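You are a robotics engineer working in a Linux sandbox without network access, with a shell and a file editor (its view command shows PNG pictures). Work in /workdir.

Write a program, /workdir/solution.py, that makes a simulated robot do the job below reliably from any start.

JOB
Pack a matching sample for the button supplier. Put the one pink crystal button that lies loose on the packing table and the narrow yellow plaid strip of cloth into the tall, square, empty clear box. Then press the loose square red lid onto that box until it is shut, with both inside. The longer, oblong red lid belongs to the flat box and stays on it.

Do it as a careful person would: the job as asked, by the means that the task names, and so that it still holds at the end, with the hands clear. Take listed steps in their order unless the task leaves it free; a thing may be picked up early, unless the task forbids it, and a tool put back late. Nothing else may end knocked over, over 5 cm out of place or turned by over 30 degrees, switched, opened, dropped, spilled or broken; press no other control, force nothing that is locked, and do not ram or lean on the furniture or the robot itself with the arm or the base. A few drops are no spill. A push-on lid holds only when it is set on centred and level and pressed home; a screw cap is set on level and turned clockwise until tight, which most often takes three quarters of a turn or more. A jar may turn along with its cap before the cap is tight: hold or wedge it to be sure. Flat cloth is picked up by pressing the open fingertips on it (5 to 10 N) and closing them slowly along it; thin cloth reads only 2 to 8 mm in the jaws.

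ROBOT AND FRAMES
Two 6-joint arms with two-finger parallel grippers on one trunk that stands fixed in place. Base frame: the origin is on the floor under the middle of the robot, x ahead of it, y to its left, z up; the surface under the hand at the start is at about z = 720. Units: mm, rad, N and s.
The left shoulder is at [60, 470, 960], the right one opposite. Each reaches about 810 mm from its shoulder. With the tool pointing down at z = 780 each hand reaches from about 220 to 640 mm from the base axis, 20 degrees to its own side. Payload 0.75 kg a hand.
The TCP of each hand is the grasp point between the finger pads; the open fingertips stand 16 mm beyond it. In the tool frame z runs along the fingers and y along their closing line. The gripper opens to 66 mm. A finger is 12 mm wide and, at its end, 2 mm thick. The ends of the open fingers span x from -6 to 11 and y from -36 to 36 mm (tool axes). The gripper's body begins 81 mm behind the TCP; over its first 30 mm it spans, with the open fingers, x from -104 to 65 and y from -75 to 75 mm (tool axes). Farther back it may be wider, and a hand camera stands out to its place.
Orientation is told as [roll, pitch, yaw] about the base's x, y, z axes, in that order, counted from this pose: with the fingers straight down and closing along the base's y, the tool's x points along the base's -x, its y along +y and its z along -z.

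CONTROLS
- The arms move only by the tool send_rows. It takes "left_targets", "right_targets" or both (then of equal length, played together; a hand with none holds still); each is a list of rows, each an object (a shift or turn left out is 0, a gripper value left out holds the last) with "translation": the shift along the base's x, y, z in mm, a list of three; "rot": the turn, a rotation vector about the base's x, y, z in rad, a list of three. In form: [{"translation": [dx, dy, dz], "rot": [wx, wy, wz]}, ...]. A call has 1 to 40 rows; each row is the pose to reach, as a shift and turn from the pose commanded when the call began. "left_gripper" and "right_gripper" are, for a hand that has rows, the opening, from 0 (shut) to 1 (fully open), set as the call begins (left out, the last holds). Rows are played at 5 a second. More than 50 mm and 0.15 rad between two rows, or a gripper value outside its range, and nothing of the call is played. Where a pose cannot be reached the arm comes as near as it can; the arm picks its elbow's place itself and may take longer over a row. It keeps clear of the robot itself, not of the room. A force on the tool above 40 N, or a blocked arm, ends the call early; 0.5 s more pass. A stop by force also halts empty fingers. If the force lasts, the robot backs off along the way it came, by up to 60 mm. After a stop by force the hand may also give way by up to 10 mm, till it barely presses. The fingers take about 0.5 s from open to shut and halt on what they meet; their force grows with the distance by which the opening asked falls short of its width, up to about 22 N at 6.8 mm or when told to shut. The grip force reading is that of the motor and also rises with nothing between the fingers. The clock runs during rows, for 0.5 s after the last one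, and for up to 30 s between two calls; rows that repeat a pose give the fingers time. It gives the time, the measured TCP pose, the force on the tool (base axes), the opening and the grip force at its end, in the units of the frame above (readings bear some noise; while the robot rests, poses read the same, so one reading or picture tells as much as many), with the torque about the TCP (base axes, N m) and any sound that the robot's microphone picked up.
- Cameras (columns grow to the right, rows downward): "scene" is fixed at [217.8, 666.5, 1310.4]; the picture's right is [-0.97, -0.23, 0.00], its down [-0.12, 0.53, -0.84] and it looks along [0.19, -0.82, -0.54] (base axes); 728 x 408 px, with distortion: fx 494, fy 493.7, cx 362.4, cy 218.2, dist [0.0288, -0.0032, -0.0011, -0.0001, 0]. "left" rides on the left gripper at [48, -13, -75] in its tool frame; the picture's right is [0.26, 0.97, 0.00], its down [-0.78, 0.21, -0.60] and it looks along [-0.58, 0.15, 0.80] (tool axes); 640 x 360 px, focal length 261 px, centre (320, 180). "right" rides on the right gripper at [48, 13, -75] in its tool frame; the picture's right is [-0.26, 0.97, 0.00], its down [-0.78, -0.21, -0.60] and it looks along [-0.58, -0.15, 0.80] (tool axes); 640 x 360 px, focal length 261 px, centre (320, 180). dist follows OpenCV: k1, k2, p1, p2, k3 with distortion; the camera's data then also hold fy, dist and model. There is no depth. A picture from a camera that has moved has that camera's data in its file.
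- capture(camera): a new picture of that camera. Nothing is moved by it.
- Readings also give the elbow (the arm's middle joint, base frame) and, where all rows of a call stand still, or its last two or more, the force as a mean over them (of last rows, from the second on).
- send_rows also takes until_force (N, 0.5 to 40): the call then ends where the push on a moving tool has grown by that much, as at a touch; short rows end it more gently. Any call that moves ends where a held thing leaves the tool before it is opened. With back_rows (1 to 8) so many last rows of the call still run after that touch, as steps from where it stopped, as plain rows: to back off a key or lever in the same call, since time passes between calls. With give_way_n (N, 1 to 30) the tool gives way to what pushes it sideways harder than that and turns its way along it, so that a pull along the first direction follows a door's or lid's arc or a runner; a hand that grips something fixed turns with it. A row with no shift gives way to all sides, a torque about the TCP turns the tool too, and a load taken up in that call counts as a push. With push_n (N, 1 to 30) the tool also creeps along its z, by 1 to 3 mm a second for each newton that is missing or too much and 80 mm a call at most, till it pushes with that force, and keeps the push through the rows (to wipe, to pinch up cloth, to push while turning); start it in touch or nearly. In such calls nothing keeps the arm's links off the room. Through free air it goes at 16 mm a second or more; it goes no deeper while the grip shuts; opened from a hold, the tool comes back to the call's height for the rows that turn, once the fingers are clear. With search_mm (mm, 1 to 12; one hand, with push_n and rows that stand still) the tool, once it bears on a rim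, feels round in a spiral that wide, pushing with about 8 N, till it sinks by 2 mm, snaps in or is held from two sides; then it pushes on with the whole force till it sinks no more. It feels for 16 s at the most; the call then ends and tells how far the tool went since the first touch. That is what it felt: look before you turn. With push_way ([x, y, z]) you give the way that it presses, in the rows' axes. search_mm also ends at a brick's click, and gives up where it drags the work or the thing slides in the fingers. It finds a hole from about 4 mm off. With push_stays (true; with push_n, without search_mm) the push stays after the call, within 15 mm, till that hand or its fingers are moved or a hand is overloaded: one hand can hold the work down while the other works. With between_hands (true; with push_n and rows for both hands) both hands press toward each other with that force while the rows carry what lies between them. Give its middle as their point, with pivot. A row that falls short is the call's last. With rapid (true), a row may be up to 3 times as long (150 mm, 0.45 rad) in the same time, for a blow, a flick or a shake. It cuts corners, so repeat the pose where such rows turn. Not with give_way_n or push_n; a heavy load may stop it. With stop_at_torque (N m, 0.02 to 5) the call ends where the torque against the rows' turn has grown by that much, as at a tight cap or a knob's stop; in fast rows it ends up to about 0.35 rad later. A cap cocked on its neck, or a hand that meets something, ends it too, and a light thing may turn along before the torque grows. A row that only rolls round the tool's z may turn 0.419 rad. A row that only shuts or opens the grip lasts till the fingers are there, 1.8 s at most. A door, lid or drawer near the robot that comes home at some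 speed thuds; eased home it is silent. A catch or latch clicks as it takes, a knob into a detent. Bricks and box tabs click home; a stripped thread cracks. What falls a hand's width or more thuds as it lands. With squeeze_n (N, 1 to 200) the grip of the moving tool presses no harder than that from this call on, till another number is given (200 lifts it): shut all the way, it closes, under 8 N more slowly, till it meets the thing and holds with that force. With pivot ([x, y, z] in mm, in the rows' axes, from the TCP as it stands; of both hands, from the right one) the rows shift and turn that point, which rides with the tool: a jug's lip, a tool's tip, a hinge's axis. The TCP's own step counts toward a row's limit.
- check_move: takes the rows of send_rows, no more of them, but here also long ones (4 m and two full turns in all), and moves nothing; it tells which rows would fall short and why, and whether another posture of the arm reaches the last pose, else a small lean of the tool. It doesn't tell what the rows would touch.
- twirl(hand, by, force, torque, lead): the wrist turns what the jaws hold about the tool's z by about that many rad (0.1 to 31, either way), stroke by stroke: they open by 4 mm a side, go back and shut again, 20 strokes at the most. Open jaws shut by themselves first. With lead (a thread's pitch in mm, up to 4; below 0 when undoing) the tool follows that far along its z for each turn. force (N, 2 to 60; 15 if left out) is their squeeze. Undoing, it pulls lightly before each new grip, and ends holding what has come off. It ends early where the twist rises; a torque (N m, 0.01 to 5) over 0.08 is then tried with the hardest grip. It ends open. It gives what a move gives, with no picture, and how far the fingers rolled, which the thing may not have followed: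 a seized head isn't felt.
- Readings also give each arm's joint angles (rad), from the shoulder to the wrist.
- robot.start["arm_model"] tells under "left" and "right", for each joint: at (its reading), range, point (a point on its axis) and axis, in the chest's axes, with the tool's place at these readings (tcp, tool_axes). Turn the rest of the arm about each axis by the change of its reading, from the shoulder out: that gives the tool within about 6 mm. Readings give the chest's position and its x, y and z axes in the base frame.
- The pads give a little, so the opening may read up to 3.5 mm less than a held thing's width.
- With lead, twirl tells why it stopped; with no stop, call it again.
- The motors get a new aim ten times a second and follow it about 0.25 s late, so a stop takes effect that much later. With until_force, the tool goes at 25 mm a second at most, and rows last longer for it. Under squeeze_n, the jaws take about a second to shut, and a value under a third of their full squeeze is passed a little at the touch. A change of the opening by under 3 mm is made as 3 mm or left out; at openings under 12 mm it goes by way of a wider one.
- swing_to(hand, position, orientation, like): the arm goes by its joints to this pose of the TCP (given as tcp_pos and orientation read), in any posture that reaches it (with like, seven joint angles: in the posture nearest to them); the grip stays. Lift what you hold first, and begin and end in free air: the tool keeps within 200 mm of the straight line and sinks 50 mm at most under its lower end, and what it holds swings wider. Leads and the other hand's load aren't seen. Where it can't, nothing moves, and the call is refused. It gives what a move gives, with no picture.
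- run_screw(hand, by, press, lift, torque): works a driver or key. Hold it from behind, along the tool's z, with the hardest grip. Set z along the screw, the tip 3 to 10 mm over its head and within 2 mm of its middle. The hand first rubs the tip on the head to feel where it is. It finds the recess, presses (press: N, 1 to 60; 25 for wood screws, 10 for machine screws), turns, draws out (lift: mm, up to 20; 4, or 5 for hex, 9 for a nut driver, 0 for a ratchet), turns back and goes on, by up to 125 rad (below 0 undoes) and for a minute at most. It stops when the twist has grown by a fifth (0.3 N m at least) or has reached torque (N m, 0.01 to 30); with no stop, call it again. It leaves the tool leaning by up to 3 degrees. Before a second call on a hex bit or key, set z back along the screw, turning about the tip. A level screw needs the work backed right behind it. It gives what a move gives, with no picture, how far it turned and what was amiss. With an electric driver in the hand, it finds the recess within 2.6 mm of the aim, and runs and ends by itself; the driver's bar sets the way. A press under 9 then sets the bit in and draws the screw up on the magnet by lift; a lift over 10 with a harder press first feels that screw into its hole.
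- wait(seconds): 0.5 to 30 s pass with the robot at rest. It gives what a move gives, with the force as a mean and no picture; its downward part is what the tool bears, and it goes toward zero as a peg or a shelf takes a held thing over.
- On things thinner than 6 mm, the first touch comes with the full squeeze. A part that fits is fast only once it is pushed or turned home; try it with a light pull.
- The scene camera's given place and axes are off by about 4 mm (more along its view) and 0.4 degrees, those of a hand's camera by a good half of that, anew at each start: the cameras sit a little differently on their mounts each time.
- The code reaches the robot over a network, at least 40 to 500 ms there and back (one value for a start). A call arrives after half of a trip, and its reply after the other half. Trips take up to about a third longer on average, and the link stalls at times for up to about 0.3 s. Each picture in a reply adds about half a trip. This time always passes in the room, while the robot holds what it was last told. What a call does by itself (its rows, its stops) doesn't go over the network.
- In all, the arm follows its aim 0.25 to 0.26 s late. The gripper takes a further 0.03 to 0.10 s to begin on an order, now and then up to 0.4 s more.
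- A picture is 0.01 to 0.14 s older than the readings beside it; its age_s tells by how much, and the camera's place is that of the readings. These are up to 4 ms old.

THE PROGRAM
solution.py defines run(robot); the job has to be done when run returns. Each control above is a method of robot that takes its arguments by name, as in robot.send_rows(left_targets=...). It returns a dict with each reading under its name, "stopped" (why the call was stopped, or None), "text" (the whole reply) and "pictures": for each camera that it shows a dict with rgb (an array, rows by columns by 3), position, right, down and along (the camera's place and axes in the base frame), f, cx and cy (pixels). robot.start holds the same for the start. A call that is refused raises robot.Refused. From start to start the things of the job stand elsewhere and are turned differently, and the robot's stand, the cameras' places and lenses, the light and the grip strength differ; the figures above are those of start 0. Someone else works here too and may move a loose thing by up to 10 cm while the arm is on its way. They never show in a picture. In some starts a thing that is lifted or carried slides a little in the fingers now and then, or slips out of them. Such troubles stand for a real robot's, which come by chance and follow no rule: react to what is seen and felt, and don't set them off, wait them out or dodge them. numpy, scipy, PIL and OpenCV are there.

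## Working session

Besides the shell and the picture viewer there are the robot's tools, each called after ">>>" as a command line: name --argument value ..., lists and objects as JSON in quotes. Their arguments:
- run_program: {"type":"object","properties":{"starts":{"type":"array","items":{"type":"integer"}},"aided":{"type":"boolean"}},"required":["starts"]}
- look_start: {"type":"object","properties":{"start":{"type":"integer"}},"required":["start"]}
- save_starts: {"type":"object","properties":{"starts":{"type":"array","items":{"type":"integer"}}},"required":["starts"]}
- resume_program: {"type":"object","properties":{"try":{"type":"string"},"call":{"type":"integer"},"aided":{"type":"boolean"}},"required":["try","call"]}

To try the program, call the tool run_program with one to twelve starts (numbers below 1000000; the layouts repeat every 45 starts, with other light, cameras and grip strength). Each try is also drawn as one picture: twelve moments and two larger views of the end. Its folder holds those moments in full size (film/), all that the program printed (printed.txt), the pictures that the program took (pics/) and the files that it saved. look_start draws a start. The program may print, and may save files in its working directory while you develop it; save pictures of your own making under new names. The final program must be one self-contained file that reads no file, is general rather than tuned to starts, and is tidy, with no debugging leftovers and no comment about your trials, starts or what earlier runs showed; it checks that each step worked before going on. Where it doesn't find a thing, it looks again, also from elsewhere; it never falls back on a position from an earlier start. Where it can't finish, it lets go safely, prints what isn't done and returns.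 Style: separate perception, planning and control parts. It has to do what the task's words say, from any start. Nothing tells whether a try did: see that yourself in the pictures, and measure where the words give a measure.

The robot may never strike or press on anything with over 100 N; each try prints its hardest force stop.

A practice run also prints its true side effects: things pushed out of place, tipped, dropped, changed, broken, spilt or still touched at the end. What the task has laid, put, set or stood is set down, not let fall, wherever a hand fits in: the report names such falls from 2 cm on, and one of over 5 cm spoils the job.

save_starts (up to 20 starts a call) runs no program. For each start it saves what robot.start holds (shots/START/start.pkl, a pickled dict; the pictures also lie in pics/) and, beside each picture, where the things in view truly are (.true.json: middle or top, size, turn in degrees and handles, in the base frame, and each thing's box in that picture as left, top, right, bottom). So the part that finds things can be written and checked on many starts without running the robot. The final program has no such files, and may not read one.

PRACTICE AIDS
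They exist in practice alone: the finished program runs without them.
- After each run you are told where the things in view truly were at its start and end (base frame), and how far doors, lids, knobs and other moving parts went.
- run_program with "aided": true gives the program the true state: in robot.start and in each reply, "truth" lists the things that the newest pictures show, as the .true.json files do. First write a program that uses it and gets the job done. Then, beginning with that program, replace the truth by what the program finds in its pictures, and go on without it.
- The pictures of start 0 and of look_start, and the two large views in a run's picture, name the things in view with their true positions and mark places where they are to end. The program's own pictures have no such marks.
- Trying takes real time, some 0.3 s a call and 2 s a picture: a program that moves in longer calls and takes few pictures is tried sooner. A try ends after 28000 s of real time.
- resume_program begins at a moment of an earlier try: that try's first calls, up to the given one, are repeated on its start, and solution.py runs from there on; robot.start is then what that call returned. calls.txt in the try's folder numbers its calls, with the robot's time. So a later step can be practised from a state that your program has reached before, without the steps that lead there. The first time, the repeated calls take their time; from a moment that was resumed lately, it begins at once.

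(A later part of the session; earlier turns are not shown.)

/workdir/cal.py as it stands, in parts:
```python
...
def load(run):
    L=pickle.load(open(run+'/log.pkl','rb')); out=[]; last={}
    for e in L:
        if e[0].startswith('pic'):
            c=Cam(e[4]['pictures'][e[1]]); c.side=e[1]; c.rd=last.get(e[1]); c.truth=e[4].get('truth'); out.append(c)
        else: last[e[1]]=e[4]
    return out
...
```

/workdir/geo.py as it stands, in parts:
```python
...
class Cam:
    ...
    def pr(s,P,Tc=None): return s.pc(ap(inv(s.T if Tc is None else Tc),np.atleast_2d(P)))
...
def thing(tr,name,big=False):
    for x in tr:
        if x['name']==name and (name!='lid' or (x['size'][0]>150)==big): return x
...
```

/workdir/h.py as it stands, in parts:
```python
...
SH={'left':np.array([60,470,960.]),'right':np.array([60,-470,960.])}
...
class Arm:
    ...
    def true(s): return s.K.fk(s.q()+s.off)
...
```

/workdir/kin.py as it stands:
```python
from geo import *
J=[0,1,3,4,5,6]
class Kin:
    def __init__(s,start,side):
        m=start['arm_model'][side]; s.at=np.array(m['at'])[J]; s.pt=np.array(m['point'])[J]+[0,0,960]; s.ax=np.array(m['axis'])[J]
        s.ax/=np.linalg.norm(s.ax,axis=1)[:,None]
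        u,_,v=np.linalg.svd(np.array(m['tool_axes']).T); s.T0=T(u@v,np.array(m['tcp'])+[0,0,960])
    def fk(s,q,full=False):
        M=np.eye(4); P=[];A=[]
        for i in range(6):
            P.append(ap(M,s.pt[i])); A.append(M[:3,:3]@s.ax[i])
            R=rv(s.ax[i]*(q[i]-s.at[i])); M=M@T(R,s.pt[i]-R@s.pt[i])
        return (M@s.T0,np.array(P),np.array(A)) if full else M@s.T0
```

View /workdir/v/a.png

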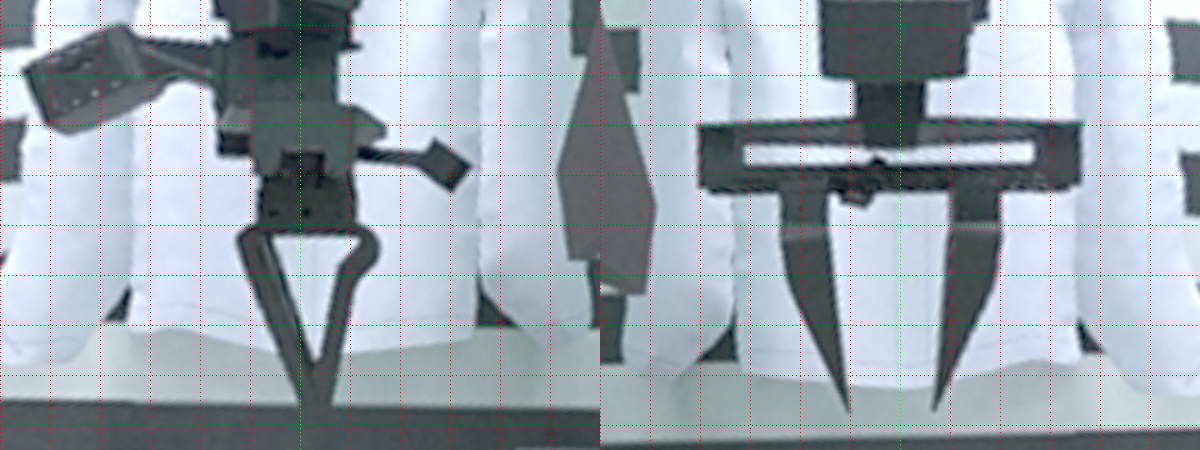

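```bash
cd /workdir
cat > t3.py <<'EOF'
from kin import *
exec(open('h.py').read())
st=pickle.load(open('shots/13/start.pkl','rb'))
for run in ['017_start13','015_start13']:
  log=pickle.load(open(f'runs/{run}/log.pkl','rb')); prev={}
  for e in log:
    if e[0]!='' : continue
    side=e[1]; q=np.array(e[4][side+'_joint angles'])[J]; K=Kin(st,side)
    if side in prev and (run[:3]=='017' or side=='right'):
        F=K.fk(q); r=np.linalg.norm((F[:3,3]-200*F[:3,2]-SH[side])[:2])
        print(side[0],int(r),int(F[2,3]),np.degrees(q-prev[side]).round(1),np.degrees(e[2]-q).round(2))
    prev[side]=q
EOF
python3 t3.py | cut -c1-130; python3 - <<'EOF'
import pickle,numpy as np
st=pickle.load(open('/workdir/shots/13/start.pkl','rb'))
print(st['arm_model']['left']['range'],st['arm_model']['left']['point'],st['arm_model']['left']['axis'],st['arm_model']['left']['at'])
print(st['arm_model']['right']['point'],st['arm_model']['right']['axis'],st['arm_model']['right']['at'])
P=np.array([[*pickle.load(open(f'/workdir/shots/{i}/start.pkl','rb'))['left_tcp_pos'],*pickle.load(open(f'/workdir/shots/{i}/start.pkl','rb'))['right_tcp_pos']] for i in range(50)]);print(P.min(0),P.max(0))
EOF
```

```text
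l 448 847 [-0.3 -0.5 -0.9  0.2  0.2  0.1] [-0.18 -1.21 -1.4   0.17  0.59  0.03]
l 447 763 [  0.4   9.1   2.9  -0.5 -11.6   0.1] [-0.16  1.32 -1.36  0.25  0.46 -0.61]
l 449 764 [-0.3  0.2 -0.6  0.4  0.2 -0.2] [-0.45  1.23 -2.14  0.54  1.15 -0.68]
l 450 744 [-0.1  2.8 -0.5  0.  -2.4 -0.1] [-0.32  1.18 -1.78  0.53  0.47 -0.63]
l 448 741 [ 0.   0.1  0.7  0.2 -0.6 -0.4] [ 0.1   1.07 -1.41  0.35  0.86 -0.19]
l 451 746 [ 0.2 -0.3 -0.9 -0.2  1.   0.9] [ 0.06 -1.15 -1.58  0.04  0.78 -0.26]
l 448 735 [ 0.   1.1  0.8  0.  -1.8 -0.8] [ 0.01  1.69 -1.28  0.03  0.26 -0.33]
l 448 735 [ 0.   0.   0.   0.   0.  -0.1] [ 0.01  1.69 -1.28  0.03  0.26 -0.22]
l 448 765 [ 0.  -3.9  0.1 -0.2  3.6  0.3] [ 0.01 -1.01 -1.83  0.25  1.14 -0.1 ]
l 450 867 [  0.  -10.8  -4.1   0.4  15.2   0. ] [-0.03 -0.96 -1.53  0.36  0.68  0.08]
l 542 858 [-14.5  18.7 -31.3   0.   13.  -14.3] [ 0.02  1.04 -2.26 -0.15  1.39  0.03]
l 543 866 [ 0.3 -0.3 -1.1 -0.2  1.1  0.3] [ 0.32 -1.48 -1.91 -0.18  1.01  0.5 ]
l 541 775 [  0.2   6.8   5.2   0.  -12.2   0.3] [ 0.16  1.2  -1.69 -0.21  0.72  0.28]
l 542 774 [-0.4  0.4 -0.6  0.   0.4 -0.2] [ 0.09  1.09 -2.29 -0.24  1.03 -0.12]
l 542 753 [ 0.4  2.1  0.3  0.  -2.5 -0.2] [ 0.22  0.99 -1.69 -0.27  0.64  0.06]
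l 542 748 [-0.3  0.5  0.   0.  -1.3  0.3] [ 0.04  1.24 -2.54 -0.3   1.24  0.34]
l 542 749 [ 0.   0.  -0.1 -0.4  0.   0.1] [ 0.04  1.24 -2.42  0.1   1.24  0.23]
l 542 877 [  0.2 -10.7  -5.4   0.2  16.4  -0.2] [ 0.17 -1.18 -2.38  0.23  1.44  0.07]
l 437 852 [-13.8 -18.1  37.4   0.5 -19.  -13.9] [-0.04 -0.88 -0.71 -0.1  -0.08  0.32]
l 436 842 [ 0.   0.8  0.9 -0.3 -1.1  0.3] [ 0.34  1.01 -0.59 -0.44 -0.    0.69]
l 434 786 [ 0.2  6.   2.5  0.  -8.7  0.4] [ 0.25  1.26 -0.9  -0.47 -0.08  0.25]
l 434 784 [-0.2  0.2 -0.1  0.  -0.5 -1.1] [ 0.03  1.28 -1.8  -0.51  0.3   0.5 ]
l 445 775 [-1.   2.8 -2.9 -0.3  0.  22.7] [-0.09  1.43 -2.13 -0.18  0.84  0.28]
l 446 774 [ 0.   0.2 -0.3  0.1  0.1  0. ] [-0.06  1.34 -2.17  0.33  1.33 -0.33]
l 448 748 [ 0.   3.6 -0.4  0.  -3.   0. ] [-0.02  1.24 -1.77  0.55  0.67 -0.56]
l 446 748 [ 0.  -0.3  0.6  0.4 -0.2 -0.6] [ 0.01 -0.92 -1.31  0.36  0.69 -0.2 ]
l 447 735 [ 0.1  1.8 -0.5 -0.2 -2.   0.6] [-0.08  2.18 -1.95  0.05  0.64 -0.03]
l 447 736 [ 0.   0.  -0.1  0.  -0.1  0. ] [-0.08  2.18 -1.84  0.05  0.75 -0.03]
l 448 736 [ 0.   0.  -0.1  0.   0.   0. ] [-0.08  2.18 -1.78  0.05  0.75 -0.03]
l 448 735 [ 0.   0.1  0.   0.  -0.1  0. ] [-0.08  2.06 -1.78  0.05  0.86 -0.03]
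l 448 735 [0. 0. 0. 0. 0. 0.] [-0.08  2.06 -1.78  0.05  0.86 -0.03]
l 447 766 [ 0.  -4.1  0.5  0.   4.6 -0.4] [-0.08 -0.84 -1.28  0.04  1.16 -0.02]
l 446 814 [ 0.  -5.8 -0.9 -0.1  6.8  0.7] [-0.16 -0.91 -2.06  0.14  1.2  -0.12]
l 448 907 [-0.2 -8.  -6.5  0.3 14.3 -0.9] [-0.01 -1.14 -1.33  0.24  0.84 -0.14]
l 541 899 [ 15.   19.5 -32.   -0.4  13.4   7.3] [ 0.03  1.15 -2.33  0.14  1.1  -0.04]
l 540 906 [-0.3 -0.5 -0.3  0.3  0.  -0.2] [-0.23 -0.84 -2.98  0.36  1.35 -0.57]
l 544 804 [  0.    7.4   6.2  -0.3 -13.8  -0.4] [-0.2   0.94 -1.26  0.26  0.59 -0.31]
l 541 805 [ 0.  -0.6  0.9  0.4 -0.2  0.4] [-0.16 -1.52 -1.11  0.37  0.5  -0.05]
l 540 757 [ 0.   4.3  1.6 -0.2 -6.2 -0.1] [-0.13  1.21 -1.74  0.04  1.11 -0.48]
l 539 755 [ 0.   0.1  0.3  0.  -0.3 -0.3] [-0.13  1.15 -2.03  0.04  1.39 -0.19]
l 541 816 [ 0.  -5.3 -2.3 -0.2  7.7  0.4] [-0.09 -1.18 -2.28  0.25  1.57 -0.22]
l 542 885 [ 0.  -4.3 -5.6  0.5 10.4 -0.7] [-0.06 -1.54 -1.74  0.24  0.99 -0.  ]
r 498 849 [ 35.   59.3 -42.8  -6.3 -19.1  37.5] [ 0.3   0.8  -1.2  -0.4   0.56  0.39]
r 499 867 [-0.1 -1.2 -1.5  0.5  0.9 -0.5] [-0.22 -1.76 -0.85  0.02  0.55 -0.2 ]
r 498 822 [-0.6  3.6  2.8 -0.2 -6.6 -0.3] [-0.21  1.43 -1.31 -0.22  0.82  0.05]
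r 502 819 [ 0.   1.  -1.2 -0.3  1.2  0.8] [-0.2   1.19 -1.97  0.18  0.89 -0.11]
r 504 822 [ 0.   0.  -0.7  0.8 -0.7 -0.8] [-0.19 -1.45 -1.18  0.08  0.7  -0.26]
r 501 812 [-0.1  0.5  1.4 -0.3 -1.2  0. ] [-0.23  1.56 -1.03 -0.4   0.82  0.43]
r 501 812 [ 0.   0.   0.   0.  -0.1  0.1] [-0.23  1.56 -1.03 -0.4   0.88  0.37]
r 501 820 [ 0.1 -0.8 -0.3 -0.3  2.1  0.5] [ 0.13 -1.46 -1.55 -0.04  0.84 -0.19]
r 497 877 [ 0.2 -5.5 -1.9  0.8  6.6 -1.2] [ 0.39 -1.29 -1.66 -0.09  0.91  0.11]
r 558 876 [ 12.9  13.9 -25.7   5.1  17.5 -48.4] [ 0.42  0.67 -1.15 -0.81  0.12  0.19]
r 511 859 [  0.6  -9.8  21.9  -0.9 -20.3 -45. ] [ 0.46 -2.53  1.24 -1.4  -1.78  1.16]
r 507 858 [ 0.  -0.8  1.8 -0.5 -1.4  0.7] [ 0.49 -2.53  1.1  -1.78 -1.74  1.84]
r 506 859 [ 0.  -0.1  0.  -0.3 -0.2  0.5] [ 0.52 -2.42  0.26 -1.57 -1.53  1.6 ]
r 462 865 [ 2.3 -8.5 13.9 -0.2 -6.1  2.2] [ 0.73 -2.11  0.91 -1.67 -1.53  2.04]
r 460 859 [ 0.3  0.   1.  -0.1 -0.3  0.6] [ 0.65  0.6   0.53 -1.66 -1.23  1.84]
r 461 858 [-0.1  0.3 -0.2  0.   0.5 -0.2] [ 0.38  0.63 -0.32 -1.64 -0.96  1.47]
r 460 838 [ 0.   1.7  1.4 -0.1 -3.8  0.4] [ 0.74  0.64  0.61 -1.58 -1.35  1.64]
r 460 836 [ 0.1  0.1  0.1  0.3  0.3 -0.6] [ 0.69  0.54  0.77 -1.5  -1.1   1.58]
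r 478 835 [-0.2  3.3 -5.5 -0.3  2.5 -0.1] [ 0.25  0.67 -0.54 -1.58 -1.02  1.61]
r 505 833 [-0.4  4.7 -8.8  1.   9.5 -0.2] [ 0.18  0.53 -0.44 -1.09 -0.9   0.94]
r 512 830 [-0.2  1.6 -2.3  0.3  2.7 -0.2] [ 0.25  0.6  -0.7  -1.12 -0.72  0.96]
r 514 830 [ 0.   0.3 -0.6  0.1  0.1 -0.1] [ 0.25  0.57  0.08 -1.23 -1.74  1.07]
r 513 829 [-0.1  0.   0.2  0.1 -0.9 -0.1] [ 0.36  0.83  0.7  -1.35 -1.23  1.13]
r 513 829 [ 0.   0.   0.1  0.1 -0.2  0. ] [ 0.36  0.83  0.64 -1.4  -1.06  1.13]
r 514 866 [ 0.  -2.6 -2.8 -0.3  6.5  0.1] [ 0.66 -2.32  0.03 -1.42 -0.99  1.07]
r 230 1023 [-49.5 -61.6  49.8  -0.1   9.4  55.4] [ 0.74 -0.79  0.37 -0.8  -0.49  1.27]
r 560 866 [ 44.4  72.6 -70.3   0.1   1.7  -7.6] [ 0.44  0.4  -0.59 -0.6   0.05  0.11]
r 560 880 [-0.7 -0.7 -1.4  0.6  0.8 -0.9] [ 0.24 -2.52 -0.13 -1.03 -0.21  0.27]
r 556 847 [ 0.   0.5  5.6 -0.8 -7.  -0.1] [ 0.63  0.84 -0.51 -0.96  0.    0.93]
r 558 843 [ 0.1  0.7 -0.6  0.6  0.6  0.5] [ 0.61  1.06 -1.65 -0.87  0.64  0.69]
r 559 841 [ 0.1  0.4 -0.5 -0.5  0.2 -0.4] [ 0.53  0.88 -1.64 -0.85  0.55  0.44]
r 558 828 [ 0.   0.7  1.2  0.6 -2.8  0.2] [ 0.15  1.49 -0.63 -0.87 -0.21  0.82]
r 556 829 [ 0.  -0.5  0.8  0.  -1.3  0.1] [ 0.15  2.61 -1.   -1.17  0.08  0.71]
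r 555 829 [ 0.  -0.3  0.7  0.  -1.1 -0.2] [ 0.15  3.52 -1.32 -1.17  0.17  0.48]
r 556 829 [-0.1  0.3 -0.6  0.  -0.7 -0.1] [ 0.21  3.9  -1.08 -1.17 -0.12  0.59]
r 555 829 [ 0.  -0.3  0.6 -0.1 -1.3  0.1] [ 0.21  4.88 -0.76 -1.06  0.25  0.88]
r 559 882 [ 0.  -1.9 -6.8 -0.3 13.2  0.3] [ 0.21 -1.64 -1.57 -0.77  0.52  0.59]
r 234 1029 [-44.  -70.9  69.7   0.5  -0.8   7. ] [ 0.75 -0.68  1.08 -0.9  -0.47  1.09]
[[-3.05433, 3.05433], [-1.81514, 1.22173], [0.0, 0.0], [0.03491, 3.10669], [-3.05433, 3.05433], [-1.8326, 2.19911], [-3.05433, 3.05433]] [[60.0, 470.0, -48.1], [60.0, 470.0, 0.0], [60.0, 470.0, 0.0], [120.1, 398.6, 291.3], [246.8, 247.8, 325.8], [310.2, 172.4, 343.1], [309.4, 173.2, 238.3]] [[0.0, 0.0, -1.0], [0.7654, 0.6435, 0.0], [0.0, 0.0, 0.0], [0.7654, 0.6435, 0.0], [-0.6339, 0.7539, -0.1726], [0.7655, 0.6434, -0.0009], [0.0074, -0.0074, 0.9999]] [0.87162, 0.11414, 0.0, 1.28317, 0.00087, 1.75475, 0.86917]
[[60.0, -470.0, -48.0], [60.0, -470.0, 0.0], [60.0, -470.0, 0.0], [141.6, -367.8, 276.5], [266.3, -211.7, 267.2], [328.7, -133.6, 262.6], [327.9, -134.5, 157.9]] [[0.0, 0.0, 1.0], [-0.7814, 0.624, 0.0], [0.0, 0.0, 0.0], [-0.7814, 0.624, 0.0], [0.6234, 0.7806, -0.0461], [-0.7814, 0.624, -0.0002], [-0.007, -0.009, -0.9999]] [0.89692, 0.24609, 0.0, 1.37096, -0.00017, 1.53606, 0.89623]
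[ 261.4   54.8  997.1  264.6 -303.7  996.6] [ 385.1  265.9 1123.1  404.6  -57.  1108.1]
```

```bash
cd /workdir && cat cal.py; cat > t4.py <<'EOF'
from geo import *
import json
out=[]
for s in range(0,48,2):
    st=pickle.load(open(f'shots/{s}/start.pkl','rb')); tr=json.load(open(f'shots/{s}/pics/000_scene.true.json'))['things']
    b=thing(tr,'tall lidded box')
    if b is None: continue
    c=Cam(st['pictures']['left']); u,v=c.pr(np.array(b['centre']))[0].astype(int)
    im=cv2.copyMakeBorder(c.rgb,200,200,200,200,cv2.BORDER_CONSTANT)[v+140:v+260,u+140:u+260,::-1]
    if im.shape[:2]==(120,120): out.append(cv2.resize(im,None,fx=2,fy=2,interpolation=cv2.INTER_CUBIC))
out=out[:len(out)//6*6]
cv2.imwrite('v/a.png',np.vstack([np.hstack(out[i:i+6]) for i in range(0,len(out),6)]))
EOF
python3 t4.py
```

```text
from geo import *
import sys,json
def load(run):
    L=pickle.load(open(run+'/log.pkl','rb')); out=[]; last={}
    for e in L:
        if e[0].startswith('pic'):
            c=Cam(e[4]['pictures'][e[1]]); c.side=e[1]; c.rd=last.get(e[1]); c.truth=e[4].get('truth'); out.append(c)
        else: last[e[1]]=e[4]
    return out
def feats(c):
    f=cv2.GaussianBlur(c.rgb.astype(np.float32),(0,0),0.7); R,G,B=f[...,0],f[...,1],f[...,2]
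    c.red=R-G; c.yel=(R+G)/2-B; c.lum=(R+G+B)/3
    c.bad=((f.max(2)<50)).astype(np.float32); c.no=np.zeros_like(c.bad)
def world(tr,w):
    lid=thing(tr,'lid')['centre']; fl=thing(tr,'lid',True)['centre']; b=thing(tr,'tall lidded box')
    return dict(lid=T(rv([w[0],w[1]-0.122,w[2]]),np.array(lid)+w[3:6]),flat=T(np.eye(3),np.array(fl,float)+[0,0,0.5]),
      box=T(rv([0,0,np.radians(b['yaw'])+w[6]]),[b['centre'][0]+w[7],b['centre'][1]+w[8],720]),btn=T(p=np.array(thing(tr,'crystal button')['centre'],float)+[w[9],w[10],0]))
def shapes(s):
    return dict(lid=lidV(s[0],s[0],s[1],s[2],s[9],s[3]),flat=lidV(85+s[0]-62.5,49+s[0]-62.5,s[4],s[2],s[9],s[3]),box=boxV(s[5],s[6],s[7],s[8],s[10]),btn=np.vstack([ring(7,7,7,-1.5),ring(7,7,7,0),ring(4,4,4,2)]))
S0=np.array([62.5,25,3,0,22,58.5,22,47,15,17,93.])
def measure(c,Tc,W,V,rng,names):
    obs=[]; hull={}
    for nm in ('lid','flat'):
        hull[nm]=cv2.convexHull(c.pr(ap(W[nm],V[nm]),Tc).astype(np.float32))
    for nm in names:
        M=inv(Tc)@W[nm]
        if ap(M,V[nm])[:,2].min()<15: continue
        i,j,t,p,n=outline(c,M,V[nm],1.5 if nm=='btn' else 4)
        keep=(p[:,0]>-rng)&(p[:,0]<c.rgb.shape[1]+rng)&(p[:,1]>-rng)&(p[:,1]<c.rgb.shape[0]+rng)
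        for o in hull:
            if o!=nm: keep&=np.array([cv2.pointPolygonTest(hull[o],(float(a),float(b)),True)<-3 for a,b in p])
        if keep.sum()<3: continue
        i,j,t,p,n=[v[keep] for v in (i,j,t,p,n)]
        ok,m,g=edges(-c.lum,c.bad,p,n,rng,5) if nm=='box' else edges(c.red,c.bad,p,n,rng,20 if nm!='btn' else 10)
        obs.append((nm,i[ok],j[ok],t[ok],m[ok],n[ok]))
    return obs
def resid(c,Tc,W,V,obs):
    r=[np.zeros(0)]
    for nm,i,j,t,m,n in obs:
        if len(i): r.append(((c.pr(ap(W[nm],V[nm][i]*(1-t[:,None])+V[nm][j]*t[:,None]),Tc)-m)*n).sum(1))
    return np.concatenate(r)
def fitone(c,W,V,x,sched):
    for rng,names,sp in sched:
        obs=measure(c,c.T@dT(x),W,V,rng,names); x0=x.copy()
        f=lambda x: np.r_[resid(c,c.T@dT(x),W,V,obs),x[:3]/sp,x[3:]/0.1]
        x=least_squares(f,x,loss='soft_l1' if rng>4 else 'cauchy',f_scale=max(rng/8,0.5),x_scale=[1,1,1,.005,.005,.005]).x
    r=resid(c,c.T@dT(x),W,V,obs)
    return x,obs,r
def draw(c,Tc,W,V,obs=()):
    im=np.ascontiguousarray(c.rgb[...,::-1]).copy()
    for nm in V:
        M=inv(Tc)@W[nm]
        if ap(M,V[nm])[:,2].min()<15: continue
        for q in outline(c,M,V[nm])[3]: cv2.circle(im,(int(round(q[0])),int(round(q[1]))),0,(255,0,0),-1)
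    for o in obs:
        for q in o[4]: cv2.circle(im,(int(round(q[0])),int(round(q[1]))),0,(0,255,0),-1)
    return im
if __name__=='__main__':
    from mont import mont
    np.set_printoptions(suppress=True,precision=1,linewidth=160)
    run=sys.argv[1]; C=load(run); tr=truth0(run); W=world(tr,np.zeros(11)); V=shapes(S0); ims=[]
    for c in C[1:]:
        feats(c); A=('lid','flat'); B=A+('box','btn')
        x,obs,r=fitone(c,W,V,np.zeros(6),[(35,A,.3),(25,A,.3),(15,A,.5),(10,B,1),(6,B,3),(4,B,10),(3,B,10),(2,B,10)])
        c.x=x; c.obs=obs
        Tt=T(rpy(*c.rd[c.side+'_orientation']),c.rd[c.side+'_tcp_pos']); Tn=c.T@dT(x)@inv(c.T)@Tt
        print(c.side[0],Tt[:3,3],'dp',Tn[:3,3]-Tt[:3,3],'dR',np.degrees(lg(Tn[:3,:3]@Tt[:3,:3].T)),'tool',np.degrees(lg(Tt[:3,:3].T@Tn[:3,:3])),[len(o[1]) for o in obs],'%.2f'%np.median(abs(r)))
        ims.append(draw(c,c.T@dT(x),W,V,obs))
    mont(ims[::9],'v/a.png',2,1.2)
    pickle.dump([(c.x,c.obs) for c in C[1:]],open(run+'/fit.pkl','wb'))
```

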